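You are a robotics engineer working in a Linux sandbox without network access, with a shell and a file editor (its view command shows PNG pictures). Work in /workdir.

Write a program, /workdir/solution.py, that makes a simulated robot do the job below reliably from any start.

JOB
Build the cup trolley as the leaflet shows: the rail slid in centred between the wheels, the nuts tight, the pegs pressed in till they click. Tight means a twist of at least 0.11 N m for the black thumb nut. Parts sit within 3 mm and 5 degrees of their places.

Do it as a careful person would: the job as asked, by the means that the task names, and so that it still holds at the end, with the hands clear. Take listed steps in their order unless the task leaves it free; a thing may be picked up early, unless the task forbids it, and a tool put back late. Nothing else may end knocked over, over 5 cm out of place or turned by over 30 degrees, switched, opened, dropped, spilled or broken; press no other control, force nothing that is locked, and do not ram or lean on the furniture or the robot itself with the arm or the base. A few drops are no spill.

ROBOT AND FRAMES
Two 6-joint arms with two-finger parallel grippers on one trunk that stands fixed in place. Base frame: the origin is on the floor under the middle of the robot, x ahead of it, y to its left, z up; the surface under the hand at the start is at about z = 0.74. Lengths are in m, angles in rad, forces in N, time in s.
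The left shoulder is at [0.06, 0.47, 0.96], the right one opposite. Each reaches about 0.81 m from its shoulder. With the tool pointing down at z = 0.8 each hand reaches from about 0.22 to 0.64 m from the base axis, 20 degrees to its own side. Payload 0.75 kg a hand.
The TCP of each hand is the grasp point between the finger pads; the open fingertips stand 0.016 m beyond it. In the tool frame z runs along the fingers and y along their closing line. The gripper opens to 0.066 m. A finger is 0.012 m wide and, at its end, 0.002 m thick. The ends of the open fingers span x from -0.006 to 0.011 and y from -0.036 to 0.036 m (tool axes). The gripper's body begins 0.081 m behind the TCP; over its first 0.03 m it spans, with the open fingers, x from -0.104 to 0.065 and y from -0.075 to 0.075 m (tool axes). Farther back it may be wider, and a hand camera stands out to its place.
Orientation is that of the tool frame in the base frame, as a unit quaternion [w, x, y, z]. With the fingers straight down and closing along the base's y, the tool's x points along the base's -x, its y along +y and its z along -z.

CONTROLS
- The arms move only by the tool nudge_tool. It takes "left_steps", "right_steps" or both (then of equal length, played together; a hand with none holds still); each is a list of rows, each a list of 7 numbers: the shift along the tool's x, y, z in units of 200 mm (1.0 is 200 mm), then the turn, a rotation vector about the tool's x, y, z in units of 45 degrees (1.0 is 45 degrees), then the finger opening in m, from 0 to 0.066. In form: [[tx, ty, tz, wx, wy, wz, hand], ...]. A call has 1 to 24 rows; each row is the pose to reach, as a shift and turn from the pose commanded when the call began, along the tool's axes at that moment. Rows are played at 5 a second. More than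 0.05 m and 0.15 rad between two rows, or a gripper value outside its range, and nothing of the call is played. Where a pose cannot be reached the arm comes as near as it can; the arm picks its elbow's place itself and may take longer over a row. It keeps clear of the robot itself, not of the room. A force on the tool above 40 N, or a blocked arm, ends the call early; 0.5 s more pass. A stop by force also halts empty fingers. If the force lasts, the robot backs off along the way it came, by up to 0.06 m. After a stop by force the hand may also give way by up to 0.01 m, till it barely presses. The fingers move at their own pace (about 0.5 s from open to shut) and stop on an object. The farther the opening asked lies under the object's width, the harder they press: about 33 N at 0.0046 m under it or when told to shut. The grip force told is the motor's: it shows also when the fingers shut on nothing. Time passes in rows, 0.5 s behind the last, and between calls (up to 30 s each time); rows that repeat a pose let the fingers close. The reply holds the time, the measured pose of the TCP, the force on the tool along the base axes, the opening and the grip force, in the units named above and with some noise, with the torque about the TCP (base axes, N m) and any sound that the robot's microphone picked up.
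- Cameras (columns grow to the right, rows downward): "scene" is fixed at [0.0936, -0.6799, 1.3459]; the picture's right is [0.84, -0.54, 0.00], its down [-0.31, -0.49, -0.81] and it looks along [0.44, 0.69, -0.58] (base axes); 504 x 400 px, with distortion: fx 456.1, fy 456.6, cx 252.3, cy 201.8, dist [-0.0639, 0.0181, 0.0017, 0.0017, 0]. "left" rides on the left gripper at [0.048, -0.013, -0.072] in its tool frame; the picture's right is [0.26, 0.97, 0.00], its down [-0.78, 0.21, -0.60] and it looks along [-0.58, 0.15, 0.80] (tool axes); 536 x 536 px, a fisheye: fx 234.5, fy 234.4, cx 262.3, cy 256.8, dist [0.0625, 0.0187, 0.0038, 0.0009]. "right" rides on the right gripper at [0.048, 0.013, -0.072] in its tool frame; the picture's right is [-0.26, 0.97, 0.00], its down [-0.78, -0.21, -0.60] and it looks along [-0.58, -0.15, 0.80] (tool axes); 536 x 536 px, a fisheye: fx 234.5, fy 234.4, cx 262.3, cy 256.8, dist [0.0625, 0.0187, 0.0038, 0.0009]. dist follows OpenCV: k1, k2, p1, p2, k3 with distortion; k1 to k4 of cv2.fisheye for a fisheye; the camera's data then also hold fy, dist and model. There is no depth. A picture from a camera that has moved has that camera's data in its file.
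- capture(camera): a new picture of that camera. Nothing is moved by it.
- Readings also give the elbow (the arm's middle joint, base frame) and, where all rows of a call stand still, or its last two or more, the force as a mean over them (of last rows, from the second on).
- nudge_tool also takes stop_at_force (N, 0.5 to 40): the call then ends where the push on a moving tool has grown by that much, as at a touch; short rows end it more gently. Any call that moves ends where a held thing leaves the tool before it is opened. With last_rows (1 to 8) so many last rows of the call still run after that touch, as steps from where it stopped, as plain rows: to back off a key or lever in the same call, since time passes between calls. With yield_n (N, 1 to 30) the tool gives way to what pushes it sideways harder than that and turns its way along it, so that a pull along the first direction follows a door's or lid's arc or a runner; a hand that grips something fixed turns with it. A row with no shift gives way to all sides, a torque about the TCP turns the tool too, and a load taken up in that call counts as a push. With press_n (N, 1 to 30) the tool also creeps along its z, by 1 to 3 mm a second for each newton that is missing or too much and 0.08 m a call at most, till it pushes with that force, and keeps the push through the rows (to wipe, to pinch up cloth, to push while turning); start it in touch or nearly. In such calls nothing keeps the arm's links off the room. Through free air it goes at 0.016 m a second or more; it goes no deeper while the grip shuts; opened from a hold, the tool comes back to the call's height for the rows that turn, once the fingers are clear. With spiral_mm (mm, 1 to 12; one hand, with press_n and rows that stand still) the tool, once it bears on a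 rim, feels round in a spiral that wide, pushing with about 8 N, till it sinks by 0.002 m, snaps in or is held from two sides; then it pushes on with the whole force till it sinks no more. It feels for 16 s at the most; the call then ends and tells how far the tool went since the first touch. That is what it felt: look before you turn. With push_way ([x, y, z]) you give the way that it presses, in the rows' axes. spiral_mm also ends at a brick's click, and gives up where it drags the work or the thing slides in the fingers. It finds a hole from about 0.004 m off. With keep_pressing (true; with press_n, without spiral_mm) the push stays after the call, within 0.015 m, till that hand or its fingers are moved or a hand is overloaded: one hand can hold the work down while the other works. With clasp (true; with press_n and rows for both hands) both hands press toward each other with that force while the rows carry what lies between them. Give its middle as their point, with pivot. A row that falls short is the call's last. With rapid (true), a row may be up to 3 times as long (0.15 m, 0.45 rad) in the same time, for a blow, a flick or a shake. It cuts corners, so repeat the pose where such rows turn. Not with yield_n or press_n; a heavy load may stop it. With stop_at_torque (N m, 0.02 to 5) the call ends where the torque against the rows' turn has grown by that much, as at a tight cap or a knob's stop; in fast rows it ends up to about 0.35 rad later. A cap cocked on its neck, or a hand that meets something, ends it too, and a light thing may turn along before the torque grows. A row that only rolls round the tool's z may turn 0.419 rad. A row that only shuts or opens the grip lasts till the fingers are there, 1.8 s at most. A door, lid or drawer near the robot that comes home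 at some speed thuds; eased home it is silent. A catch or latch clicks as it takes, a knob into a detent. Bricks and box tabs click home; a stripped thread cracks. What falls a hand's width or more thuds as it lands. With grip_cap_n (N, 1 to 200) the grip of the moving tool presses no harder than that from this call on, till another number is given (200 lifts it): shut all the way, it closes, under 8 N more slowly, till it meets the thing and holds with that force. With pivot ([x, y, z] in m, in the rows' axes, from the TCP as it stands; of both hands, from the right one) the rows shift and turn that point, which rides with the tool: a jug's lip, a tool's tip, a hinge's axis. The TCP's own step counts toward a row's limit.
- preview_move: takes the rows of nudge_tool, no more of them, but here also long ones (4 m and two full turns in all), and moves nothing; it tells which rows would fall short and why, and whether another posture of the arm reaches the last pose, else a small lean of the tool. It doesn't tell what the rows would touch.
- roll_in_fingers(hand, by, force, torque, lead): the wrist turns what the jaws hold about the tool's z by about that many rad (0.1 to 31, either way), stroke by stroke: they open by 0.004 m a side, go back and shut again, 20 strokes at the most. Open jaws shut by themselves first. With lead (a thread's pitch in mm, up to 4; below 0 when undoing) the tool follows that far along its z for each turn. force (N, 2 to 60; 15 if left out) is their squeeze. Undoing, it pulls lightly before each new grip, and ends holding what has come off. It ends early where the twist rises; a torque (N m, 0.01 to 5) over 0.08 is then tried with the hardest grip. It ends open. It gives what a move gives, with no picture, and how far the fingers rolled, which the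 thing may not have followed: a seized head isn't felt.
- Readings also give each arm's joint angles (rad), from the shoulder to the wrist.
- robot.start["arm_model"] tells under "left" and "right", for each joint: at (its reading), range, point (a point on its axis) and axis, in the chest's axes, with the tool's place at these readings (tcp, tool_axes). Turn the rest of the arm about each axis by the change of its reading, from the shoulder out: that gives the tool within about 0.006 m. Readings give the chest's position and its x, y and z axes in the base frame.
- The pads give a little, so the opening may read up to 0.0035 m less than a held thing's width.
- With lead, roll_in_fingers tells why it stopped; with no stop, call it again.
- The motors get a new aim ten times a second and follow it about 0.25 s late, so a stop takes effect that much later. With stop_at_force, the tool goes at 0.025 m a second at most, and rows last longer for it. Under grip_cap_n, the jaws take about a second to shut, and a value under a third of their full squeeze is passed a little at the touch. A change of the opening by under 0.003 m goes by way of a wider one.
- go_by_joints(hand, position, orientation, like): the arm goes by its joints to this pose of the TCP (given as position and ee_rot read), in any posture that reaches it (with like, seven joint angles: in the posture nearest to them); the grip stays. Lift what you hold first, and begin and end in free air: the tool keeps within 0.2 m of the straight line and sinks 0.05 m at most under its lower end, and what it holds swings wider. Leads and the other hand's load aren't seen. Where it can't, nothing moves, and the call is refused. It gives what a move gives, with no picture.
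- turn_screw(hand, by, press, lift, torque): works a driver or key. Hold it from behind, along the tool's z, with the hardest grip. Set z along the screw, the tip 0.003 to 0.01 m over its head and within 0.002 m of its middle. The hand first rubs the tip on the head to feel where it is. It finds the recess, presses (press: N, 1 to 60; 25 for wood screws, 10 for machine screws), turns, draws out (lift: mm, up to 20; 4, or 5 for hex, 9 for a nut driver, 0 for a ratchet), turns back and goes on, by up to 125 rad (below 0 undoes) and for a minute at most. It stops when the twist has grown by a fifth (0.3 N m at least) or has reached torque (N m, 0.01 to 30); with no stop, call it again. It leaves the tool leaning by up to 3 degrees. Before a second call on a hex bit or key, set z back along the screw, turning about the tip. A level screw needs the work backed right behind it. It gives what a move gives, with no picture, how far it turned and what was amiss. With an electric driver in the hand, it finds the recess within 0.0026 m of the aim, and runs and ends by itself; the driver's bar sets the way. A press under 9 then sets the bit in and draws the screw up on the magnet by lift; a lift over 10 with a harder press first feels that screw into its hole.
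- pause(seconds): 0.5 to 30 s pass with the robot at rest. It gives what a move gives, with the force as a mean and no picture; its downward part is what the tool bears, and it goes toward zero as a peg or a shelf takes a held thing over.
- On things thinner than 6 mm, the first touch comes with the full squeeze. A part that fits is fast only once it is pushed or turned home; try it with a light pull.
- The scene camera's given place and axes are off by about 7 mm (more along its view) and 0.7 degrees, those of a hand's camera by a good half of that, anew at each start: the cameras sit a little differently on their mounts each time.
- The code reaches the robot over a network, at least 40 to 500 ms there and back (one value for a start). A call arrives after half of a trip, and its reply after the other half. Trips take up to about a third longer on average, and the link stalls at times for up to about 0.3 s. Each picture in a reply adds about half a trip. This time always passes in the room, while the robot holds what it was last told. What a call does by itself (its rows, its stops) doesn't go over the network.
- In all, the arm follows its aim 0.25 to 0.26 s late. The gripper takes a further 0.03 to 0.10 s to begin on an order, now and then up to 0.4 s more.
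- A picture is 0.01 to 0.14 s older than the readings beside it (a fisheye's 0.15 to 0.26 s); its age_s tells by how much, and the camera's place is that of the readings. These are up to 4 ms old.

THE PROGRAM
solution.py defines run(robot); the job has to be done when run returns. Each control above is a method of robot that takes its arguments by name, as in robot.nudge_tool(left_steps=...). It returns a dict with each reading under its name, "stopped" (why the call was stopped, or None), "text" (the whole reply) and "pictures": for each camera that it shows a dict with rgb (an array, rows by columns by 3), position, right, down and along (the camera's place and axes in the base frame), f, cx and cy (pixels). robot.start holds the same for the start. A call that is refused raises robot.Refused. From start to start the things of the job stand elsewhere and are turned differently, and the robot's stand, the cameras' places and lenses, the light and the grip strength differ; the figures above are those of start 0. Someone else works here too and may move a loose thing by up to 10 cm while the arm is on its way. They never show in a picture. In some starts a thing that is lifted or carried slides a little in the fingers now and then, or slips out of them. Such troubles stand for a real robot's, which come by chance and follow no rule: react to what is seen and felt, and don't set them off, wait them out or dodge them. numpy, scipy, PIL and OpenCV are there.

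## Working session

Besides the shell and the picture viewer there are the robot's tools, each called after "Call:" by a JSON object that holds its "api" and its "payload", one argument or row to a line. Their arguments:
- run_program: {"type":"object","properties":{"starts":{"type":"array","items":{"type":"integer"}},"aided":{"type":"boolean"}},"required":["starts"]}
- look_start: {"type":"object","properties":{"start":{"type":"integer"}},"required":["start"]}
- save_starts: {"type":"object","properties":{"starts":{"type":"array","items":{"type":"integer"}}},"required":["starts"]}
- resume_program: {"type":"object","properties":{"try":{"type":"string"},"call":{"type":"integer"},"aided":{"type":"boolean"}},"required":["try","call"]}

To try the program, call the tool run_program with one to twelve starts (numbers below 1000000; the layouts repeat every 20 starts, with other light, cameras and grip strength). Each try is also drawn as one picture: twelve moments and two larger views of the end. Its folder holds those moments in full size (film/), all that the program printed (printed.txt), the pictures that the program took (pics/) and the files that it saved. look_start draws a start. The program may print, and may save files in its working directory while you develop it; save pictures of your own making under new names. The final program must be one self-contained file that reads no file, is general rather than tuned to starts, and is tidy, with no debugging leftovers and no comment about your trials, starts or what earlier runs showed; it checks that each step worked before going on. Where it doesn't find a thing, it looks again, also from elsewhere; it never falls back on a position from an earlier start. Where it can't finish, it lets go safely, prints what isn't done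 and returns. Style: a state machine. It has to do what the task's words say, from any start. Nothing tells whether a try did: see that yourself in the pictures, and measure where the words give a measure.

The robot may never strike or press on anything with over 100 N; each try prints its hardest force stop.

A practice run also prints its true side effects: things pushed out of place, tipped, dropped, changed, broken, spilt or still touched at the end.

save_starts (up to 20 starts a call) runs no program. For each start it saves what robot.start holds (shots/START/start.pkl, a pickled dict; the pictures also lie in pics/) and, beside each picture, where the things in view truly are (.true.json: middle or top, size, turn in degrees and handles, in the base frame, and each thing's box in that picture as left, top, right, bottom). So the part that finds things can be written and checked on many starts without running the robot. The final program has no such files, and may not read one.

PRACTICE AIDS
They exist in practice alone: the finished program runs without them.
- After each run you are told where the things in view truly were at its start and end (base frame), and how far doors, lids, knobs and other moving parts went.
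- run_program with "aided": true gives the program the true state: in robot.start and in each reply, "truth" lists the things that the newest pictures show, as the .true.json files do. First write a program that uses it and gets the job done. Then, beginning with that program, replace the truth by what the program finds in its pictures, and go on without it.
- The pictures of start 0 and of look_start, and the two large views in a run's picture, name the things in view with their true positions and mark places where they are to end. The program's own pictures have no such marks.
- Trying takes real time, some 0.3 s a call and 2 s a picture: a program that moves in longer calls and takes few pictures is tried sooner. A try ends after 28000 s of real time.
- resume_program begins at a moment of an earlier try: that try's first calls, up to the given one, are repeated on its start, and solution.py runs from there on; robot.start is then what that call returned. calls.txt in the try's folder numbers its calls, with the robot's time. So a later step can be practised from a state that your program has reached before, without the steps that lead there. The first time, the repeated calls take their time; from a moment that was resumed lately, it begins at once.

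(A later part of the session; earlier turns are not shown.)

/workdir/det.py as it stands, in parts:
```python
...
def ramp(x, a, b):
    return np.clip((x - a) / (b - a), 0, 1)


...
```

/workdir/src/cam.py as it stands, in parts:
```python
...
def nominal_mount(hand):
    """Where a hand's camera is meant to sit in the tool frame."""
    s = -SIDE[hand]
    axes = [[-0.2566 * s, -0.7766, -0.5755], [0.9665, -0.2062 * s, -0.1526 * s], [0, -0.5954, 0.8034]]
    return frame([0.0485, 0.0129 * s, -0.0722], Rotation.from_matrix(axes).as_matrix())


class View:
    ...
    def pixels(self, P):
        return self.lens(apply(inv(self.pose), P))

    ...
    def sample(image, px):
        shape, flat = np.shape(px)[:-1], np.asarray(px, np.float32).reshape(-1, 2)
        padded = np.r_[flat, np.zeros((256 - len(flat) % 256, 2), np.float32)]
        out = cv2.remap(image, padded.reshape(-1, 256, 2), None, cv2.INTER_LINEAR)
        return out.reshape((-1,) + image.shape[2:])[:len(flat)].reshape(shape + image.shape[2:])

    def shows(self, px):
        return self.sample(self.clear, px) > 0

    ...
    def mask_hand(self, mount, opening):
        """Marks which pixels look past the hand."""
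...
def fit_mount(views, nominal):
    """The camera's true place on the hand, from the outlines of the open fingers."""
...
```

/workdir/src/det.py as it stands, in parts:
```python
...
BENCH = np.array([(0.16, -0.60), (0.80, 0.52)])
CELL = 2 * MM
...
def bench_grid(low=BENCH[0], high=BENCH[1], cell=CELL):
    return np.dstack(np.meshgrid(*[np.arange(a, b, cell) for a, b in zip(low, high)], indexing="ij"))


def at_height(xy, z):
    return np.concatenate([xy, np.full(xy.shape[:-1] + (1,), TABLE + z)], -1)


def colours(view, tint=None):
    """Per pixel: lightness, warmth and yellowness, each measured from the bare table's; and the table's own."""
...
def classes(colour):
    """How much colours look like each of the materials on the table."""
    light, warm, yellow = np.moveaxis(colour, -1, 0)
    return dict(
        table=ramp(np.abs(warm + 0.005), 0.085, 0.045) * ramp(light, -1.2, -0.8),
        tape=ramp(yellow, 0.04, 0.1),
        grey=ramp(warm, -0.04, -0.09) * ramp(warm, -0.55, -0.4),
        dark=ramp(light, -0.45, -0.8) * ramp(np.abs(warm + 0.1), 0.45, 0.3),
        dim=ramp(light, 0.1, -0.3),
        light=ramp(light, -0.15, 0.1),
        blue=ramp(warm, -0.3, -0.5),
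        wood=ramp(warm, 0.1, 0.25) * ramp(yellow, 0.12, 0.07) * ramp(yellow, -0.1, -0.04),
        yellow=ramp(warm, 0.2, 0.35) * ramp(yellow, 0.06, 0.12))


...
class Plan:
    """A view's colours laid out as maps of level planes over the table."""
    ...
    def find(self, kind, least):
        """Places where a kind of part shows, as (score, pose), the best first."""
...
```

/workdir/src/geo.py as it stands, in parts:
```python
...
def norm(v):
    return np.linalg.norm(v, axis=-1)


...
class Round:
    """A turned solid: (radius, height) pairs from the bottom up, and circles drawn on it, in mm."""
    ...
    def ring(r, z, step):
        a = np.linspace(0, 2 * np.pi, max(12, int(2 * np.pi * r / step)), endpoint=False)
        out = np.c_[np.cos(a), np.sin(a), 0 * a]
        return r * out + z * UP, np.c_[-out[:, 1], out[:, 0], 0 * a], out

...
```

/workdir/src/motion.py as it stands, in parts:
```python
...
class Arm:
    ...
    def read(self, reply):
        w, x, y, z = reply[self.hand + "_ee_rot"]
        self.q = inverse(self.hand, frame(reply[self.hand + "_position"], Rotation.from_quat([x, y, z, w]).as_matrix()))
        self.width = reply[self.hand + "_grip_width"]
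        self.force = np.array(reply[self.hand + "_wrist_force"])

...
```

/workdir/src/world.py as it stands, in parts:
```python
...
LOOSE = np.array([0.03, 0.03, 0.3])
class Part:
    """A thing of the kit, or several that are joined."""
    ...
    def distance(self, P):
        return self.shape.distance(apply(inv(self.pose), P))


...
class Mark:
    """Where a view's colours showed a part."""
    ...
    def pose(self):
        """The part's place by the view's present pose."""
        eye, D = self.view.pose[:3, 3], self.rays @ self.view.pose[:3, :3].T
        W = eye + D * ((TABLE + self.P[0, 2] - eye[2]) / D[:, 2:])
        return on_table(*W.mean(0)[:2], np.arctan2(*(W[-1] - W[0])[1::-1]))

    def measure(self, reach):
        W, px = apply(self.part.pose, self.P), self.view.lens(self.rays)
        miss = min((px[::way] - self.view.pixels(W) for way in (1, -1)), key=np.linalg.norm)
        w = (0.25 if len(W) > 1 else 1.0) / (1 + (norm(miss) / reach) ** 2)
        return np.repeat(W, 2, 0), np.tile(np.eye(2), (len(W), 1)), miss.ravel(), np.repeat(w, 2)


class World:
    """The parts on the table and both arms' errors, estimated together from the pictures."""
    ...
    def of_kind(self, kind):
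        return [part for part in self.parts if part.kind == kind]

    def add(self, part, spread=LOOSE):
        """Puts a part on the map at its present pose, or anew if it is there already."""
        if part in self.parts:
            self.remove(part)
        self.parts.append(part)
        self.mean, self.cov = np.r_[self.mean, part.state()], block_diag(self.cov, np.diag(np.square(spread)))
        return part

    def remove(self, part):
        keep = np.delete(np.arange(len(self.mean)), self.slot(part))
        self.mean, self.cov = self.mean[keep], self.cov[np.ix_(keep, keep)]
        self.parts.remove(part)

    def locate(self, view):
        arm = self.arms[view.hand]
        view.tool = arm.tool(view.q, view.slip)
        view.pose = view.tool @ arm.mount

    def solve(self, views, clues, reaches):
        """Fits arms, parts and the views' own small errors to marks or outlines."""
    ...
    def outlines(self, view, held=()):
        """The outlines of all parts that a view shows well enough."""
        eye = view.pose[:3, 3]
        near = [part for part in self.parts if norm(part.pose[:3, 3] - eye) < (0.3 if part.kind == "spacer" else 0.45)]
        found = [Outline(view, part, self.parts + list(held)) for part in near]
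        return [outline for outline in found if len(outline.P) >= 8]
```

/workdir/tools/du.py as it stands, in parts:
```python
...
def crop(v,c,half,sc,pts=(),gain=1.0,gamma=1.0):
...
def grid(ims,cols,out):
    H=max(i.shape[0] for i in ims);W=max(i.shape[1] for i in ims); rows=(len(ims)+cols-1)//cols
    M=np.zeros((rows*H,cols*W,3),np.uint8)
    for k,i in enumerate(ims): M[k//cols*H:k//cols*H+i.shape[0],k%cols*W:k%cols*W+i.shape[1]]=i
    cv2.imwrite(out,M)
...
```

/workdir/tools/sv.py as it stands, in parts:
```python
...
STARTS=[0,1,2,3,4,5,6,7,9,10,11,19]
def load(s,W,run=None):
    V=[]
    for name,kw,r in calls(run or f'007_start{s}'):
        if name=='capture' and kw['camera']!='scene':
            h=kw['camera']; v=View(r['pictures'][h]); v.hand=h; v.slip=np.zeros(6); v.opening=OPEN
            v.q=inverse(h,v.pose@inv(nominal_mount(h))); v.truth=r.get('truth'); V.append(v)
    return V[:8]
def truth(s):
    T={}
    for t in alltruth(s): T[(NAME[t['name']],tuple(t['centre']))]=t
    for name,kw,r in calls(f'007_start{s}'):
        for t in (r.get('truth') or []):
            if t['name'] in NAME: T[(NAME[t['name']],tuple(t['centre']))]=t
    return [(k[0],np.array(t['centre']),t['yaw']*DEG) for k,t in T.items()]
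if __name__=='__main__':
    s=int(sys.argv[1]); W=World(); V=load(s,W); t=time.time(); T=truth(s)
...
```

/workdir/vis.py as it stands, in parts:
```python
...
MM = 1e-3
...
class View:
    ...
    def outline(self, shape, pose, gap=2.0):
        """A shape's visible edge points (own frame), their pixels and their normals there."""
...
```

```bash
cd /workdir; cat > src/survey.py <<'EOF'
from world import *


# ---------------------------------------------------------------- the first look round

SURE, LIKELY = 0.8, 0.62


def pair_up(world, marks, search, gate):
    """Gives each mark the part that it shows, after the common shift that explains most marks."""
    places = [mark.pose()[:2, 3] for mark in marks]
    offers = [(k, part, part.xy - places[k]) for k, mark in enumerate(marks) for part in world.of_kind(mark.kind)
              if norm(part.xy - places[k]) < search + 3 * gate]
    best, chosen = -1, {}
    for anchor, _, shift in [o for o in offers if norm(o[2]) < search] + [(None, None, np.zeros(2))]:
        pairs, worth = {}, -(norm(shift) / max(search, MM)) ** 2 / 2
        for k, part, d in sorted(offers, key=lambda o: norm(o[2] - shift)):
            slack = gate * (2.5 if LOOKS[part.kind][2] else 1)
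            slack += 0 if anchor is None else 0.08 * norm(places[k] - places[anchor])
            if norm(d - shift) < slack and k not in pairs and part not in pairs.values():
                pairs[k] = part
                worth += marks[k].score ** 3 * (1 - (norm(d - shift) / slack) ** 2 / 2)
        if worth > best:
            best, chosen = worth, pairs
    for k, mark in enumerate(marks):
        mark.part = chosen.get(k)


def map_marks(world, views):
    """Puts on the map whatever the views' colours show, one view after the other."""
    def fit(reaches):
        world.solve(views, [mark for view in views for mark in view.marks if mark.part], reaches)

    def adopt(view):
        for mark in view.marks:
            if mark.part is None and mark.score > SURE:
                mark.part = world.add(Part(mark.kind, mark.pose()), 3 * LOOSE)

    for view in views:
        for mark in view.marks:
            mark.part = None
    for view in views:
        pair_up(world, [mark for mark in view.marks if mark.score > SURE - 0.1], 0.07, 0.009)
        fit((20, 10, 5))
        pair_up(world, view.marks, 0, 0.009)
        adopt(view)
        fit((5, 3))
    for _ in range(2):
        for part in world.parts[::-1]:
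            twins = [other for other in world.of_kind(part.kind) if other is not part]
            if any(norm(other.xy - part.xy) < 0.8 * MM * LOOKS[part.kind][0][1] for other in twins):
                world.remove(part)
        for view in views:
            pair_up(world, view.marks, 0, 0.009)
        fit((4, 3, 2))


def tape_line(views):
    """The yellow tape that marks off the other kit, as y at x = 0.45 and its slope."""
    xy = bench_grid((0.25, 0.2), (0.68, 0.6))
    seen, tape = np.zeros((2,) + xy.shape[:2])
    for view in views:
        px = view.pixels(at_height(xy, 0))
        seen += view.shows(px)
        tape += view.shows(px) * classes(view.sample(view.colours, px))["tape"]
    tape = cv2.blur(tape / np.maximum(seen, 1), (5, 1))
    lines = []
    for slope in np.arange(-0.3, 0.31, 0.02):
        steps = np.round(slope * (xy[:, 0, 0] - 0.45) / CELL).astype(int)
        along = np.mean([np.roll(row, -step) for row, step in zip(tape, steps)], 0)
        lines.append((along.max(), xy[0, along.argmax(), 1], slope))
    strength, y, slope = max(lines)
    return (y, slope) if strength > 0.25 else (BENCH[1, 1], 0.0)


class Ground:
    """Where the table was seen bare, and how high what stands elsewhere may be."""

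    def __init__(self, views):
        self.xy = bench_grid()
        votes = np.zeros(self.xy.shape[:2])
        for view in views:
            px = view.pixels(at_height(self.xy, 0))
            look = classes(view.sample(view.colours, px))
            near = norm(at_height(self.xy, 0) - view.pose[:3, 3]) < 0.55
            votes = np.maximum(votes, view.shows(px) * near * np.maximum(look["table"], look["tape"]))
        self.bare = cv2.medianBlur((votes > 0.6).astype(np.uint8), 3)
        self.tape = tape_line(views)

    def ours(self, xy):
        """How far points lie on this side of the tape."""
        return self.tape[0] + self.tape[1] * (xy[..., 0] - 0.45) - xy[..., 1]


def worth(part, views, outlines):
    """How sure it is that a part is what it seems."""
    scores = sorted(mark.score for view in views for mark in view.marks if mark.part is part)[::-1] + [0, 0]
    support = sorted(outline.support() for outline in outlines if outline.part is part)[::-1] + [0, 0]
    return (0.7 * scores[0] + 0.3 * scores[1]) * (0.5 + 0.3 * support[0] + 0.2 * support[1])


def survey(world, views):
    """Finds the kit and the arms' errors in views from above; gives the ground."""
    map_marks(world, views)
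    ground = Ground(views)
    for reaches in ((5, 4, 3), (3, 2, 2)):
        outlines = [outline for view in views for outline in world.outlines(view)]
        world.solve(views, outlines, reaches)
    for part in world.parts:
        part.worth = worth(part, views, outlines)
    return ground
EOF
cat > tools/sv2.py <<'EOF'
from sv import *
from survey import *
import os
def prep(s):
    f=f'/workdir/v/sv{s}.pkl'; W=World(); V=load(s,W)
    cache=pickle.load(open(f,'rb')) if os.path.exists(f) else {}
    for h in SIDE:
        VV=[v for v in V if v.hand==h]
        if h not in cache: cache[h]=fit_mount(VV,nominal_mount(h))
        W.arms[h].mount=cache[h]
    for k,v in enumerate(V):
        v.mask_hand(W.arms[v.hand].mount,OPEN); W.locate(v); v.colours,base=colours(v)
        if k not in cache:
            P=Plan(v); cache[k]=[(kind,sc,pose) for kind in LOOKS for sc,pose in P.find(kind,LIKELY)]
        v.marks=[Mark(v,*m) for m in cache[k]]
    pickle.dump(cache,open(f,'wb'))
    return W,[V[k] for k in (3,2,1,0,4,5,6,7)]
if __name__=='__main__':
  for s in [int(a) for a in sys.argv[1:]] or STARTS:
    W,V=prep(s); T=truth(s); t=time.time(); g=survey(W,V); print('start',s,'tape',np.round(g.tape,3),round(time.time()-t,1),*[a.errors/DEG for a in W.arms.values()])
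    for kind in LOOKS:
        out=[]
        for p in sorted(W.of_kind(kind),key=lambda p:-p.worth):
            d=min([(c[:2]-p.xy for k,c,_ in T if k==kind)][0],key=norm,default=np.zeros(2))*1e3
            out.append(f'{p.worth:.2f}'+(f'({d[0]:.1f},{d[1]:.1f})' if norm(d)<15 else f'[X {p.xy[0]:.2f},{p.xy[1]:.2f}]'))
        print('   ',kind,*out)
EOF
cd tools; python3 sv2.py 0 1 2 3 4 5 > ../v/o1.txt & cd /workdir/tools;  python3 sv2.py 6 7 9 10 11 19 > ../v/o2.txt; wait; cat ../v/o1.txt ../v/o2.txt
```

```text
start 0 tape [0.37 0.02] 1.2 [ 1.27  0.33 -0.47 -1.99 -0.03 -5.27 -0.29 -0.08] [ 2.11  0.24 -0.43 -4.94 -2.74  3.04  0.18 -0.33]
    nut 1.00(-4.3,-2.2) 1.00(-3.4,-1.8) 0.98(-1.9,-1.5) 0.86(-4.5,-1.0)
    spacer 0.80(-5.2,0.5) 0.79(-5.9,1.6) 0.52[X 0.50,-0.10] 0.50[X 0.54,-0.29] 0.45[X 0.36,0.08] 0.41[X 0.47,-0.12]
    wheel 0.96(-7.7,-0.3) 0.94(-7.3,-0.7) 0.93(-8.3,-0.8) 0.88(-7.5,-2.0)
    pad 0.90(-5.0,-2.9)
    deck 0.76(-3.6,-3.0)
    plate 0.83(-5.1,-0.7)
    rail 0.59(-7.5,2.4)
    holder 0.79(0.0,0.0)
start 1 tape [0.27 0.  ] 1.5 [-0.39  0.33 -0.75  1.93  1.13 -4.8   0.14 -0.24] [ 0.01 -0.04 -0.15  0.19 -0.5  -1.86  0.24 -0.33]
    nut 1.00(-1.5,-1.2) 1.00(-1.6,-1.6) 1.00(-1.5,-0.8) 0.98(-1.4,0.0) 0.44[X 0.52,-0.45] 0.40[X 0.53,-0.45] 0.38[X 0.50,-0.45] 0.37[X 0.57,-0.45] 0.34[X 0.53,-0.47] 0.33[X 0.55,-0.47] 0.30[X 0.48,-0.45]
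    spacer 0.76(-2.1,-0.4) 0.76(-2.3,-0.2) 0.50(-5.2,-5.1) 0.50(3.8,12.1) 0.41[X 0.51,-0.20] 0.29[X 0.55,0.06] 0.28[X 0.69,-0.01]
    wheel 0.96(-2.6,0.8) 0.95(-3.6,0.3) 0.94(-3.2,1.1) 0.92(-3.9,2.4)
    pad 0.95(-1.1,-0.1)
    deck 0.89(-2.2,-1.2)
    plate 0.80(-2.8,-0.3)
    rail 0.65(-2.1,1.4)
    holder 0.85(0.0,0.0)
start 2 tape [0.32 0.02] 1.4 [-0.6   0.53 -0.84  1.76  1.26 -0.76  0.38  0.01] [ 0.63  0.27 -0.57 -1.92  1.85  2.5  -0.03 -0.13]
    nut 1.00(2.6,0.0) 1.00(3.1,-0.6) 0.99(3.1,-0.3) 0.82(3.2,-0.1) 0.71[X 0.47,0.02] 0.62[X 0.57,0.38] 0.34[X 0.54,-0.40]
    spacer 0.80(3.5,-0.1) 0.50(2.9,-11.3) 0.50[X 0.52,-0.28] 0.50[X 0.65,-0.28] 0.47[X 0.45,0.06] 0.42[X 0.61,-0.12] 0.40[X 0.70,0.20] 0.30[X 0.38,0.08]
    wheel 0.96(2.6,1.7) 0.96(2.4,0.9) 0.91(1.8,2.3) 0.87(1.8,1.3)
    pad 0.74(0.4,1.9)
    deck 0.83(2.5,0.0)
    plate 0.82(3.1,0.6)
    rail 0.87(3.6,2.4)
    holder 0.70(0.0,0.0)
start 3 tape [0.32 0.  ] 1.3 [-0.19  0.05  0.19 -0.1  -2.5  -1.3   0.25 -0.15] [-0.54  0.17 -0.56  0.21  0.04 -1.89  0.09 -0.26]
    nut 1.00(-6.3,1.5) 0.99(-6.6,2.3) 0.96(-5.6,1.4) 0.82(-6.4,1.2) 0.56[X 0.53,0.37] 0.36[X 0.52,-0.42] 0.36[X 0.55,-0.40] 0.34[X 0.57,-0.40]
    spacer 0.80(-5.8,2.5) 0.76(-5.7,2.1) 0.50(4.0,2.0) 0.35(-0.5,-2.5)
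    wheel 0.99(-5.6,3.8) 0.98(-4.4,4.0) 0.98(-5.5,3.4) 0.96(-6.1,3.8)
    pad 0.96(-5.0,2.5)
    deck 0.86(-7.3,1.7)
    plate 0.81(-5.8,2.6)
    rail 0.90(-4.5,2.4)
    holder 0.73(0.0,0.0)
start 4 tape [0.27 0.02] 2.4 [ 0.98 -0.04  0.06 -2.68 -1.04 -1.07  0.06 -0.18] [ 1.25  0.45 -0.59 -3.21 -1.44  2.37  0.18 -0.2 ]
    nut 1.00(-4.5,1.1) 1.00(-4.4,1.4) 0.99(-4.1,0.8) 0.97(-4.7,1.3) 0.54[X 0.58,0.33] 0.53[X 0.47,-0.03] 0.38[X 0.49,-0.45] 0.36[X 0.51,-0.45] 0.35[X 0.54,-0.45] 0.35[X 0.47,-0.45] 0.34[X 0.56,-0.45] 0.33[X 0.45,-0.45]
    spacer 0.50(10.2,4.1) 0.50(-2.3,0.8) 0.50(4.3,-6.3) 0.50[X 0.60,-0.24] 0.45[X 0.40,0.07] 0.41[X 0.70,-0.21] 0.40[X 0.48,0.03] 0.35[X 0.44,0.11] 0.28[X 0.56,-0.31]
    wheel 0.97(-5.5,1.9) 0.95(-5.7,1.4) 0.95(-6.3,2.4) 0.95(-6.0,1.5)
    pad 0.89(-4.7,1.6)
    deck 0.90(-4.5,0.5)
    plate 0.81(-5.7,1.2)
    rail 0.58(-7.6,-1.4)
    holder 0.83(0.0,0.0)
start 5 tape [0.32 0.02] 1.6 [-0.15  0.35 -0.48  0.55 -0.18 -1.74  0.   -0.22] [ 1.94  0.54 -0.71 -4.8  -0.4   2.39  0.35 -0.43]
    nut 1.00(-1.5,-0.1) 0.99(-1.2,-0.9) 0.99(-2.6,-0.3) 0.97(-1.7,0.5) 0.59[X 0.53,0.38] 0.58[X 0.48,0.03] 0.38[X 0.52,-0.40] 0.34[X 0.54,-0.40]
    spacer 0.80(-1.7,1.1) 0.77(-2.2,1.5) 0.50(13.8,-3.6) 0.50[X 0.38,-0.21]
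    wheel 0.96(-3.1,1.2) 0.95(-3.6,1.8) 0.95(-3.5,1.9) 0.90(-3.8,2.2)
    pad 0.62(-1.8,1.4)
    deck 0.82(-2.0,-0.4)
    plate 0.79(-2.4,0.3)
    rail 0.56(-0.2,-10.7)
    holder 0.82(0.0,0.0)
start 6 tape [0.27 0.02] 1.6 [ 1.34 -0.22  0.56 -2.22  0.3  -0.11  0.14  0.05] [-0.61 -0.28  0.06  2.55 -1.28 -1.66  0.15 -0.32]
    nut 1.00(0.2,-3.5) 1.00(-0.3,-2.6) 0.98(0.7,-3.0) 0.96(0.5,-3.0) 0.69[X 0.50,-0.02] 0.63[X 0.57,0.34]
    spacer 0.80(-0.6,-2.0) 0.79(-1.8,-1.8) 0.78(-1.3,-1.2) 0.50[X 0.40,-0.18] 0.48[X 0.42,0.08] 0.43[X 0.40,0.12] 0.39[X 0.67,0.41] 0.38[X 0.51,-0.20] 0.29[X 0.52,-0.26] 0.28[X 0.69,-0.20] 0.28[X 0.68,0.03]
    wheel 0.97(-4.5,-0.6) 0.97(-3.4,-2.4) 0.93(-3.5,-2.0) 0.90(-3.9,-3.2)
    pad 0.97(-0.9,-2.4)
    deck 0.87(0.6,-3.9)
    plate 0.87(-1.6,-3.5)
    rail 0.65(-2.6,0.1)
    holder 0.88(0.0,0.0)
start 7 tape [0.37 0.  ] 1.3 [ 1.5   0.12 -0.09 -3.19  0.93 -2.76 -0.12 -0.05] [-2.44 -0.13 -0.34  6.35  1.21 -5.08  0.27  0.05]
    nut 1.00(1.9,-2.4) 1.00(1.6,-1.9) 0.99(2.3,-1.7) 0.99(1.3,-2.0) 0.33[X 0.49,-0.44]
    spacer 0.78(1.8,-1.9) 0.77(1.3,-1.3) 0.50[X 0.38,-0.01] 0.50[X 0.62,-0.07] 0.40[X 0.67,0.27]
    wheel 0.94(1.7,-0.4) 0.91(1.2,-0.1) 0.90(0.7,-0.2) 0.86(0.7,0.3)
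    pad 0.66(1.8,-1.2)
    deck 0.87(1.1,-1.9)
    plate 0.86(1.4,-1.9)
    rail 0.83(0.5,4.8)
    holder 0.81(0.0,0.0)
start 9 tape [0.31 0.  ] 1.1 [ 0.01  0.23 -0.37 -1.5  -1.8   1.49 -0.07 -0.21] [ 0.3   0.34 -0.58 -2.65  0.97 -1.22  0.15 -0.14]
    nut 0.95(-3.6,3.5) 0.94(-2.5,4.4) 0.60(-3.7,3.8) 0.35[X 0.55,-0.41]
    spacer 0.77(-1.8,3.7) 0.50[X 0.40,-0.31] 0.50[X 0.54,-0.29] 0.50(1.8,0.2)
    wheel 0.99(-1.9,6.1) 0.97(-0.8,5.6) 0.97(-1.1,6.8) 0.95(-1.6,8.3)
    pad 0.88(-3.0,3.2)
    deck 0.87(-4.4,5.7)
    plate 0.79(-2.5,5.1)
    rail 0.54(0.2,1.3)
    holder 0.77(0.0,0.0)
start 10 tape [0.22 0.  ] 1.3 [-1.24  0.48 -0.35  1.92 -0.27 -1.12 -0.08 -0.1 ] [ 0.27  0.74 -1.01 -2.13  2.79  0.85 -0.07 -0.28]
    nut 1.00(4.6,3.0) 0.99(2.5,3.2) 0.98(4.1,2.8) 0.73[X 0.52,-0.05] 0.39[X 0.54,-0.50] 0.37[X 0.51,-0.51] 0.35[X 0.47,-0.50] 0.35[X 0.56,-0.50] 0.34[X 0.49,-0.50] 0.31[X 0.51,-0.52]
    spacer 0.77(3.1,3.2) 0.50[X 0.41,-0.31] 0.50[X 0.54,-0.35] 0.50(7.3,-9.0) 0.33[X 0.56,0.47] 0.31[X 0.45,0.50]
    wheel 0.98(5.3,5.3) 0.95(4.7,4.3) 0.95(6.3,5.6) 0.93(5.6,5.7)
    pad 0.64(4.9,3.0)
    deck 0.81(2.2,3.8)
    plate 0.82(3.7,5.2)
    rail 0.59(7.3,4.4)
    holder 0.76(0.0,0.0)
start 11 tape [0.37 0.  ] 1.6 [-0.16  0.27 -0.09  0.87 -0.13  2.28 -0.08 -0.06] [ 0.24  0.01 -0.17 -0.39  0.01  3.3   0.03 -0.07]
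    nut 1.00(-0.3,-1.7) 0.99(0.2,-1.4) 0.99(0.7,-1.5) 0.94(0.4,-0.8) 0.51[X 0.57,0.43]
    spacer 0.80(-0.5,-0.6) 0.50(-8.1,0.8) 0.50(6.2,-1.3) 0.50(2.6,-6.8) 0.43[X 0.68,0.41] 0.43[X 0.36,0.11] 0.41[X 0.43,0.14] 0.32[X 0.53,0.13] 0.29[X 0.70,0.34] 0.28[X 0.67,0.49]
    wheel 0.96(-1.0,0.3) 0.93(-1.2,0.4) 0.92(-0.6,0.5) 0.88(-1.3,0.7)
    pad 0.94(-1.0,-0.2)
    deck 0.85(-0.0,-1.3)
    plate 0.84(-0.4,-0.6)
    rail 0.85(-1.2,-0.3)
    holder 0.82(0.0,0.0)
start 19 tape [0.32 0.02] 1.8 [ 0.57  0.42 -0.61 -1.32  1.03  0.36 -0.19 -0.15] [ 0.36  0.23 -0.32 -1.05  0.13 -1.37  0.15 -0.07]
    nut 0.99(1.1,1.2) 0.98(1.1,1.1) 0.95(0.9,1.2) 0.87(1.1,1.0) 0.53[X 0.52,0.37] 0.40[X 0.45,-0.02] 0.40[X 0.46,-0.00] 0.38[X 0.52,-0.40] 0.36[X 0.54,-0.40] 0.33[X 0.51,-0.42]
    spacer 0.80(0.1,1.4) 0.50(2.8,-6.1) 0.50(1.7,-0.0) 0.50(11.3,5.9) 0.43[X 0.46,-0.17] 0.43[X 0.34,-0.04] 0.30[X 0.67,-0.02]
    wheel 0.97(0.1,2.5) 0.95(0.5,2.2) 0.94(0.3,2.6) 0.90(-0.7,2.4)
    pad 0.93(1.3,1.7)
    deck 0.85(1.0,0.6)
    plate 0.84(0.3,1.4)
    rail 0.63(0.3,2.2)
    holder 0.72(0.0,0.0)
```

```bash
cd /workdir/tools; cat > sv3.py <<'EOF'
from sv2 import *
ims=[]
for s in (9,10):
    W,V=prep(s); T=truth(s); g=survey(W,V)
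    for k,c,_ in T:
        if k=='nut':
            p=min(W.of_kind('nut'),key=lambda p:norm(p.xy-c[:2]))
            if norm(p.xy-c[:2])>0.01 or p.worth<0.9:
                print(s,c,p.worth,g.tape)
                for v in V[:4]+V[-1:]:
                    ims.append(crop(v,v.pixels(c+[0.004*(s==10)-0.003*(s==9),0.003,0]),40,3))
grid(ims,5,'/workdir/v/a.png')
EOF
python3 sv3.py
```

```text
9 [0.4  0.3  0.75] 0.6014954090118407 (np.float64(0.3120000000000001), np.float64(2.7755575615628914e-16))
9 [0.33 0.11 0.75] 0.6014954090118407 (np.float64(0.3120000000000001), np.float64(2.7755575615628914e-16))
10 [0.35 0.11 0.75] 0.9921698510646819 (np.float64(0.21600000000000003), np.float64(2.7755575615628914e-16))
```

View /workdir/v/a.png

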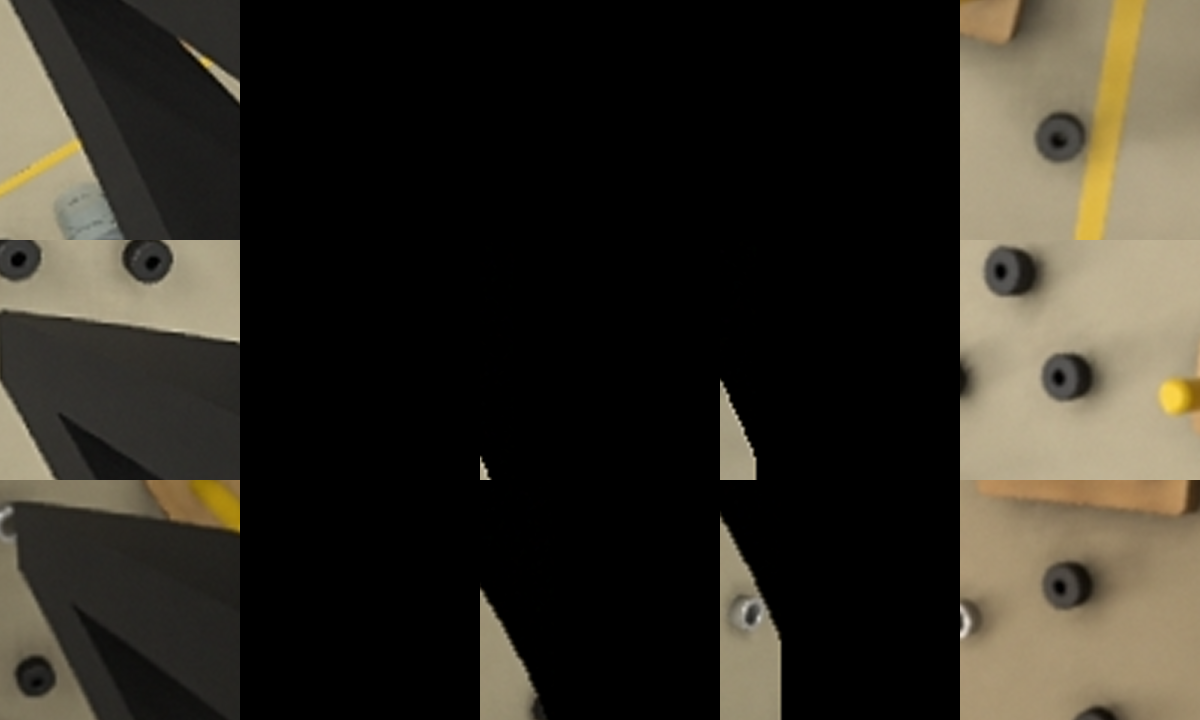

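```bash
cd /workdir/tools; cat > sv3.py <<'EOF'
from sv2 import *
for s,c in ((9,(0.33,0.11)),(9,(0.4,0.3)),(10,(0.35,0.11))):
    W,V=prep(s); T=truth(s); g=survey(W,V); print(s,c,[(np.round(p.xy*1e3),round(p.worth,2)) for p in W.of_kind('nut')][:5],[np.round(c[:2]*1e3) for k,c,_ in T if k=='nut'])
    for k,v in enumerate(V):
        print('  ',k,[(m.kind,round(m.score,2),np.round(m.pose()[:2,3]*1e3),m.part is not None) for m in v.marks if norm(m.pose()[:2,3]-c)<0.03], v.shows(v.pixels(at_height(np.array(c),0.01))))
EOF
python3 sv3.py
```

```text
9 (0.33, 0.11) [(array([288.,  77.]), 0.95), (array([331.,  34.]), 0.94), (array([ 546., -406.]), 0.35), (array([332., 105.]), 0.6)] [array([395., 297.]), array([284.,  81.]), array([328.,  38.]), array([328., 109.])]
   0 [] False
   1 [] False
   2 [] False
   3 [] False
   4 [('spacer', 0.67, array([331., 105.]), False)] True
   5 [] False
   6 [] False
   7 [('nut', 0.86, array([331., 111.]), True), ('spacer', 0.62, array([332., 101.]), False)] True
9 (0.4, 0.3) [(array([288.,  77.]), 0.95), (array([331.,  34.]), 0.94), (array([ 546., -406.]), 0.35), (array([332., 105.]), 0.6)] [array([395., 297.]), array([284.,  81.]), array([328.,  38.]), array([328., 109.])]
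   0 [] False
   1 [] False
   2 [] False
   3 [] False
   4 [] False
   5 [] False
   6 [] False
   7 [('nut', 0.77, array([397., 295.]), False)] True
10 (0.35, 0.11) [(array([ 386., -113.]), 1.0), (array([416., 117.]), 0.99), (array([357., -60.]), 0.98), (array([ 538., -499.]), 0.39), (array([ 466., -497.]), 0.35)] [array([353., 112.]), array([418., 120.]), array([361., -57.]), array([ 391., -110.])]
   0 [] False
   1 [] False
   2 [] False
   3 [] False
   4 [('nut', 0.74, array([349., 110.]), False)] True
   5 [] False
   6 [('nut', 0.73, array([357., 117.]), False)] False
   7 [('nut', 0.78, array([349., 115.]), False), ('spacer', 0.69, array([351., 106.]), False)] True
```

```bash
cd /workdir/tools; cat > sv3.py <<'EOF'
from sv2 import *
R={'nut':[],'spacer':[],'wheel':[],'pad':[]}
for s in STARTS:
    W,V=prep(s); T=truth(s); g=survey(W,V)
    off=np.median([min([p.xy-c[:2] for p in W.of_kind(k)],key=norm) for k,c,_ in T if k in ('nut','wheel','deck')],0)
    for k,c,_ in T:
        if k in R:
            for v in V:
                r,z={'nut':((4.5,6,7.5),13),'spacer':((5.8,6.5,7.2),9),'wheel':((12,14,16),10),'pad':((5,15,22),16)}[k]
                m=[m for m in v.marks if m.kind==k and norm(m.pose()[:2,3]-c[:2]-off)<0.006]
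                xy=m[0].pose()[:2,3] if m else c[:2]+off
                P=np.vstack([Round.ring(a*MM,z*MM,2*MM)[0] for a in r])+[*xy,TABLE]
                px=v.pixels(P); d=norm(P[0]-v.pose[:3,3])
                if v.shows(px).all() and d<0.42: R[k].append(np.r_[v.sample(v.colours,px).mean(0),d,m[0].score if m else 0])
for k in R: print(k,len(R[k]),'\n',np.percentile(R[k],[0,2,10,50,90,98,100],0).T)
EOF
python3 sv3.py
```

```text
nut 181 
 [[-1.15 -1.11 -1.08 -0.92 -0.61 -0.5  -0.45]
 [-0.2  -0.19 -0.19 -0.17 -0.14 -0.13 -0.1 ]
 [-0.05 -0.05 -0.05 -0.04 -0.03 -0.03 -0.02]
 [ 0.27  0.27  0.28  0.33  0.39  0.41  0.42]
 [ 0.    0.    0.    0.93  1.    1.    1.  ]]
spacer 139 
 [[-0.16 -0.16 -0.1  -0.01  0.23  0.33  0.39]
 [-0.23 -0.22 -0.19 -0.17 -0.15 -0.13 -0.12]
 [-0.06 -0.06 -0.05 -0.04 -0.03 -0.03 -0.03]
 [ 0.27  0.28  0.29  0.34  0.4   0.42  0.42]
 [ 0.95  0.97  0.98  1.    1.    1.    1.  ]]
wheel 153 
 [[-0.06  0.01  0.13  0.2   0.28  0.34  0.35]
 [-0.16 -0.15 -0.13 -0.12 -0.11 -0.09 -0.09]
 [-0.04 -0.04 -0.03 -0.03 -0.02 -0.02 -0.02]
 [ 0.28  0.29  0.3   0.34  0.4   0.41  0.42]
 [ 0.    0.    0.85  0.96  1.    1.    1.  ]]
pad 23 
 [[-0.17 -0.15 -0.1  -0.05 -0.02  0.02  0.02]
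 [ 0.39  0.39  0.4   0.4   0.4   0.41  0.41]
 [ 0.01  0.01  0.01  0.02  0.02  0.02  0.02]
 [ 0.28  0.28  0.29  0.31  0.38  0.41  0.42]
 [ 0.94  0.94  0.96  0.99  1.    1.    1.  ]]
```

```bash
cd /workdir; python3 - <<'EOF'
import re
s=open('src/det.py').read()
s=s.replace('dark=ramp(light, -0.45, -0.8) * ramp(np.abs(warm + 0.1), 0.45, 0.3),','dark=ramp(light, -0.22, -0.48) * ramp(warm, -0.02, -0.08) * ramp(warm, -0.55, -0.4),')
open('src/det.py','w').write(s)
s=open('src/world.py').read()
s=s.replace('''        near = [part for part in self.parts if norm(part.pose[:3, 3] - eye) < (0.3 if part.kind == "spacer" else 0.45)]''','''        near = [part for part in self.parts if norm(part.pose[:3, 3] - eye) < 0.45]''')
s=s.replace('''        w = (0.25 if len(W) > 1 else 1.0) / (1 + (norm(miss) / reach) ** 2)''','''        w = (0.1 if len(W) > 1 else 1.0) / (1 + (norm(miss) / reach) ** 2)''')
open('src/world.py','w').write(s)
s=open('src/survey.py').read()
i=s.index('def survey(')
s=s[:i]+'''def survey(world, views):
    """Finds the kit and the arms' errors in views from above; gives the ground."""
    map_marks(world, views)
    ground = Ground(views)
    for part in world.parts[:]:
        if ground.ours(part.xy) < 0 or ground.bare_round(part) < 0.6:
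            world.remove(part)
    for reaches in ((5, 4, 3), (3, 2, 2), (2, 2)):
        outlines = [outline for view in views for outline in world.outlines(view)]
        marks = [mark for view in views for mark in view.marks if mark.part in world.parts]
        world.solve(views, outlines + marks, reaches)
        if reaches[0] == 3:
            sift(world, {part: worth(part, views, outlines) for part in world.parts})
    return ground
'''
s=s.replace('''def survey(''','''def sift(world, worths):
    """Keeps the surest parts of each kind, and none that lies within a larger one."""
    kept = []
    for kind in ("plate", "deck", "rail", "holder", "pad", "wheel", "nut", "spacer"):
        for part in sorted(world.of_kind(kind), key=worths.get, reverse=True):
            part.worth = worths[part]
            if (worths[part] > 0.5 and sum(other.kind == kind for other in kept) < COUNT[kind]
                    and all(other.distance(part.pose[:3, 3]) > 6 * MM for other in kept)):
                kept.append(part)
            else:
                world.remove(part)


def survey(''')
s=s.replace('''    def ours(self, xy):''','''    def cells(self, image, xy):
        at = np.clip(np.round((xy - BENCH[0]) / CELL).astype(int), 0, np.array(image.shape) - 1)
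        return image[at[..., 0], at[..., 1]]

    def bare_round(self, part):
        """The share of bare table round a part."""
        P = at_height(bench_grid(part.xy - 0.13, part.xy + 0.13, 3 * MM), 0)
        return self.cells(self.bare, P[np.abs(part.distance(P) - 10 * MM) < 4 * MM][:, :2]).mean()

    def ours(self, xy):''')
open('src/survey.py','w').write(s)
EOF
rm v/sv*.pkl; cd tools; python3 sv2.py 0 1 2 3 4 5 > ../v/o1.txt & cd /workdir/tools;  python3 sv2.py 6 7 9 10 11 19 > ../v/o2.txt; wait; cat ../v/o1.txt ../v/o2.txt | grep -v -E "pad|deck|holder"
```

```text
start 0 tape [0.37 0.02] 1.8 [ 1.29  0.35 -0.53 -1.98  0.02 -5.26 -0.28 -0.11] [ 2.08  0.24 -0.33 -4.92 -2.93  3.05  0.18 -0.27]
    nut 1.00(-3.7,-2.0) 1.00(-4.6,-2.3) 0.99(-2.2,-1.7) 0.96(-4.7,-1.0)
    spacer 0.96(-6.6,1.3) 0.95(-5.7,0.4) 0.95(-7.1,-1.1) 0.92(-9.4,-0.7)
    wheel 0.96(-7.8,-0.8) 0.96(-8.1,-0.5) 0.93(-8.8,-1.0) 0.87(-8.2,-2.1)
    plate 0.83(-5.5,-0.8)
    rail 0.58(-8.1,2.0)
start 1 tape [0.27 0.  ] 2.0 [-0.35  0.33 -0.78  1.91  1.17 -4.76  0.13 -0.22] [-0.06  0.08 -0.33  0.29 -0.39 -1.92  0.18 -0.31]
    nut 1.00(-1.8,-1.2) 1.00(-1.6,-0.1) 1.00(-1.6,-1.4) 1.00(-1.7,-1.7)
    spacer 0.94(-2.4,-0.2) 0.93(-2.2,-0.3) 0.92(-2.7,1.5) 0.91(-2.7,-0.6)
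    wheel 0.97(-2.6,0.6) 0.94(-3.2,0.9) 0.94(-3.7,0.1) 0.92(-3.8,2.2)
    plate 0.80(-2.8,-0.5)
    rail 0.64(-2.1,1.1)
start 2 tape [0.32 0.  ] 1.8 [-0.69  0.32 -0.34  1.86  0.94 -0.87 -0.01 -0.23] [ 0.48  0.23 -0.48 -1.63  1.88  2.39  0.07 -0.12]
    nut 1.00(3.6,-0.3) 1.00(3.1,0.0) 1.00(3.5,-0.5) 1.00(4.0,0.2)
    spacer 0.96(4.2,0.3) 0.92(3.6,1.5) 0.92(3.8,0.5) 0.78(3.8,2.5)
    wheel 0.96(3.8,1.5) 0.93(3.2,1.0) 0.91(3.1,2.2) 0.86(2.3,1.6)
    plate 0.82(3.8,0.7)
    rail 0.86(4.6,1.2)
start 3 tape [0.31 0.  ] 1.7 [-0.22  0.07  0.17 -0.12 -2.48 -1.31  0.23 -0.16] [-0.58  0.06 -0.37  0.26 -0.04 -1.9   0.14 -0.23]
    nut 1.00(-6.1,1.8) 1.00(-6.3,2.6) 1.00(-5.4,1.8) 1.00(-6.2,1.5)
    spacer 0.97(-5.2,2.6) 0.95(-5.4,2.1) 0.92(-3.6,2.8) 0.62(-4.4,3.6)
    wheel 0.99(-5.1,4.2) 0.98(-3.9,4.3) 0.97(-5.0,3.8) 0.96(-5.6,4.3)
    plate 0.81(-5.5,3.0)
    rail 0.89(-4.3,2.8)
start 4 tape [0.26 0.  ] 1.9 [ 1.   -0.05  0.06 -2.72 -1.04 -1.04  0.06 -0.19] [ 1.21  0.45 -0.63 -3.19 -1.38  2.34  0.26 -0.22]
    nut 1.00(-4.5,1.1) 1.00(-4.1,0.9) 1.00(-4.6,1.3) 1.00(-4.4,1.5)
    spacer 0.95(-6.0,2.0) 0.95(-7.1,3.1) 0.87(-6.0,2.3) 0.71(-6.4,3.3)
    wheel 0.97(-5.5,2.2) 0.95(-5.8,1.6) 0.95(-6.3,2.6) 0.95(-6.1,1.7)
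    plate 0.81(-5.7,1.4)
    rail 0.58(-7.5,-1.1)
start 5 tape [0.32 0.  ] 1.6 [-0.23  0.38 -0.54  0.56 -0.12 -1.73  0.01 -0.24] [ 1.85  0.5  -0.63 -4.67 -0.34  2.36  0.33 -0.39]
    nut 1.00(-1.1,0.3) 1.00(-2.0,0.1) 1.00(-1.0,0.8) 0.98(-0.9,-0.5)
    spacer 0.95(-0.8,1.7) 0.93(-1.6,1.7) 0.92(-1.9,2.3) 0.91(-1.3,2.0)
    wheel 0.96(-2.5,2.3) 0.96(-2.2,1.9) 0.95(-2.5,2.4) 0.90(-2.5,2.7)
    plate 0.79(-1.5,1.0)
    rail 0.56(0.5,-10.9)
start 6 tape [0.27 0.02] 2.1 [ 1.32 -0.25  0.58 -2.25  0.33 -0.08  0.18  0.04] [-0.67 -0.24 -0.    2.65 -1.16 -1.67  0.03 -0.29]
    nut 1.00(0.3,-2.5) 1.00(0.7,-3.3) 1.00(1.1,-2.8) 1.00(1.0,-2.9)
    spacer 0.98(-1.1,-1.4) 0.97(-0.8,-1.0) 0.96(-0.1,-1.9) 0.94(-1.1,-1.6)
    wheel 0.97(-3.7,-0.5) 0.97(-2.8,-2.0) 0.93(-2.8,-1.8) 0.90(-3.3,-2.8)
    plate 0.87(-1.0,-3.3)
    rail 0.63(-2.0,-1.3)
start 7 tape [0.37 0.  ] 2.0 [ 1.47  0.14 -0.12 -3.19  0.97 -2.75 -0.1  -0.05] [-2.54 -0.07 -0.35  6.5   1.25 -5.19  0.25  0.07]
    nut 1.00(1.6,-1.8) 1.00(1.9,-1.7) 1.00(2.1,-2.1) 1.00(2.5,-1.5)
    spacer 0.97(2.0,-1.7) 0.93(1.6,-1.5) 0.90(2.1,-0.6) 0.84(2.3,-0.6)
    wheel 0.95(2.1,-0.2) 0.91(1.6,-0.1) 0.88(1.2,-0.3) 0.86(1.4,0.2)
    plate 0.86(1.8,-1.7)
    rail 0.81(0.7,5.4)
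start 9 tape [0.31 0.  ] 1.6 [ 0.03  0.19 -0.34 -1.51 -1.76  1.47 -0.05 -0.21] [ 0.32  0.48 -0.82 -2.61  1.16 -1.23  0.04 -0.16]
    nut 1.00(-2.3,4.2) 1.00(-3.3,3.2) 1.00(-3.4,3.5) 0.65(-4.8,3.7)
    spacer 0.93(-1.7,3.6) 0.93(-0.4,6.4) 0.91(-0.6,7.2) 0.90(0.3,5.9)
    wheel 0.99(-1.8,5.9) 0.98(-0.7,5.4) 0.97(-1.0,6.6) 0.95(-1.4,8.0)
    plate 0.77(-2.4,4.8)
    rail 0.54(0.5,1.1)
start 10 tape [0.22 0.  ] 1.6 [-1.24  0.53 -0.44  1.9  -0.18 -1.13 -0.07 -0.13] [ 0.26  0.77 -1.06 -2.14  2.84  0.82 -0.06 -0.28]
    nut 1.00(4.1,2.9) 1.00(2.6,3.3) 1.00(4.6,3.1) 1.00(2.7,2.5)
    spacer 0.96(3.1,3.1) 0.95(6.0,5.1) 0.89(6.3,6.4) 0.85(7.0,6.2)
    wheel 0.99(5.3,5.4) 0.95(4.7,4.5) 0.94(6.2,5.8) 0.93(5.5,5.8)
    plate 0.81(3.7,5.3)
    rail 0.59(7.2,4.5)
start 11 tape [0.37 0.  ] 1.8 [-0.22  0.33 -0.19  0.87 -0.07  2.26 -0.07 -0.08] [ 0.19 -0.07 -0.01 -0.37 -0.06  3.26  0.07 -0.04]
    nut 1.00(0.3,-0.8) 1.00(0.8,-0.9) 1.00(0.6,-0.2) 1.00(-0.2,-1.2)
    spacer 0.95(-0.3,-0.3) 0.93(0.2,0.5) 0.88(-0.9,0.8) 0.85(0.4,-0.3)
    wheel 0.96(-0.8,0.8) 0.93(-0.4,1.0) 0.92(-1.0,0.8) 0.88(-1.1,1.1)
    plate 0.84(-0.2,-0.1)
    rail 0.84(-1.0,0.3)
start 19 tape [0.32 0.  ] 1.7 [ 0.61  0.47 -0.68 -1.35  1.09  0.36 -0.2  -0.18] [ 0.34  0.2  -0.26 -1.04  0.06 -1.38  0.19 -0.07]
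    nut 1.00(0.9,1.3) 1.00(1.0,1.2) 1.00(1.0,1.2) 0.99(1.0,1.0)
    spacer 0.95(0.1,1.5) 0.90(0.5,1.5) 0.89(1.5,1.8) 0.82(0.1,1.5)
    wheel 0.97(-0.1,2.4) 0.96(0.3,2.2) 0.94(0.0,2.5) 0.90(-0.9,2.4)
    plate 0.84(0.1,1.3)
    rail 0.63(0.1,2.2)
```

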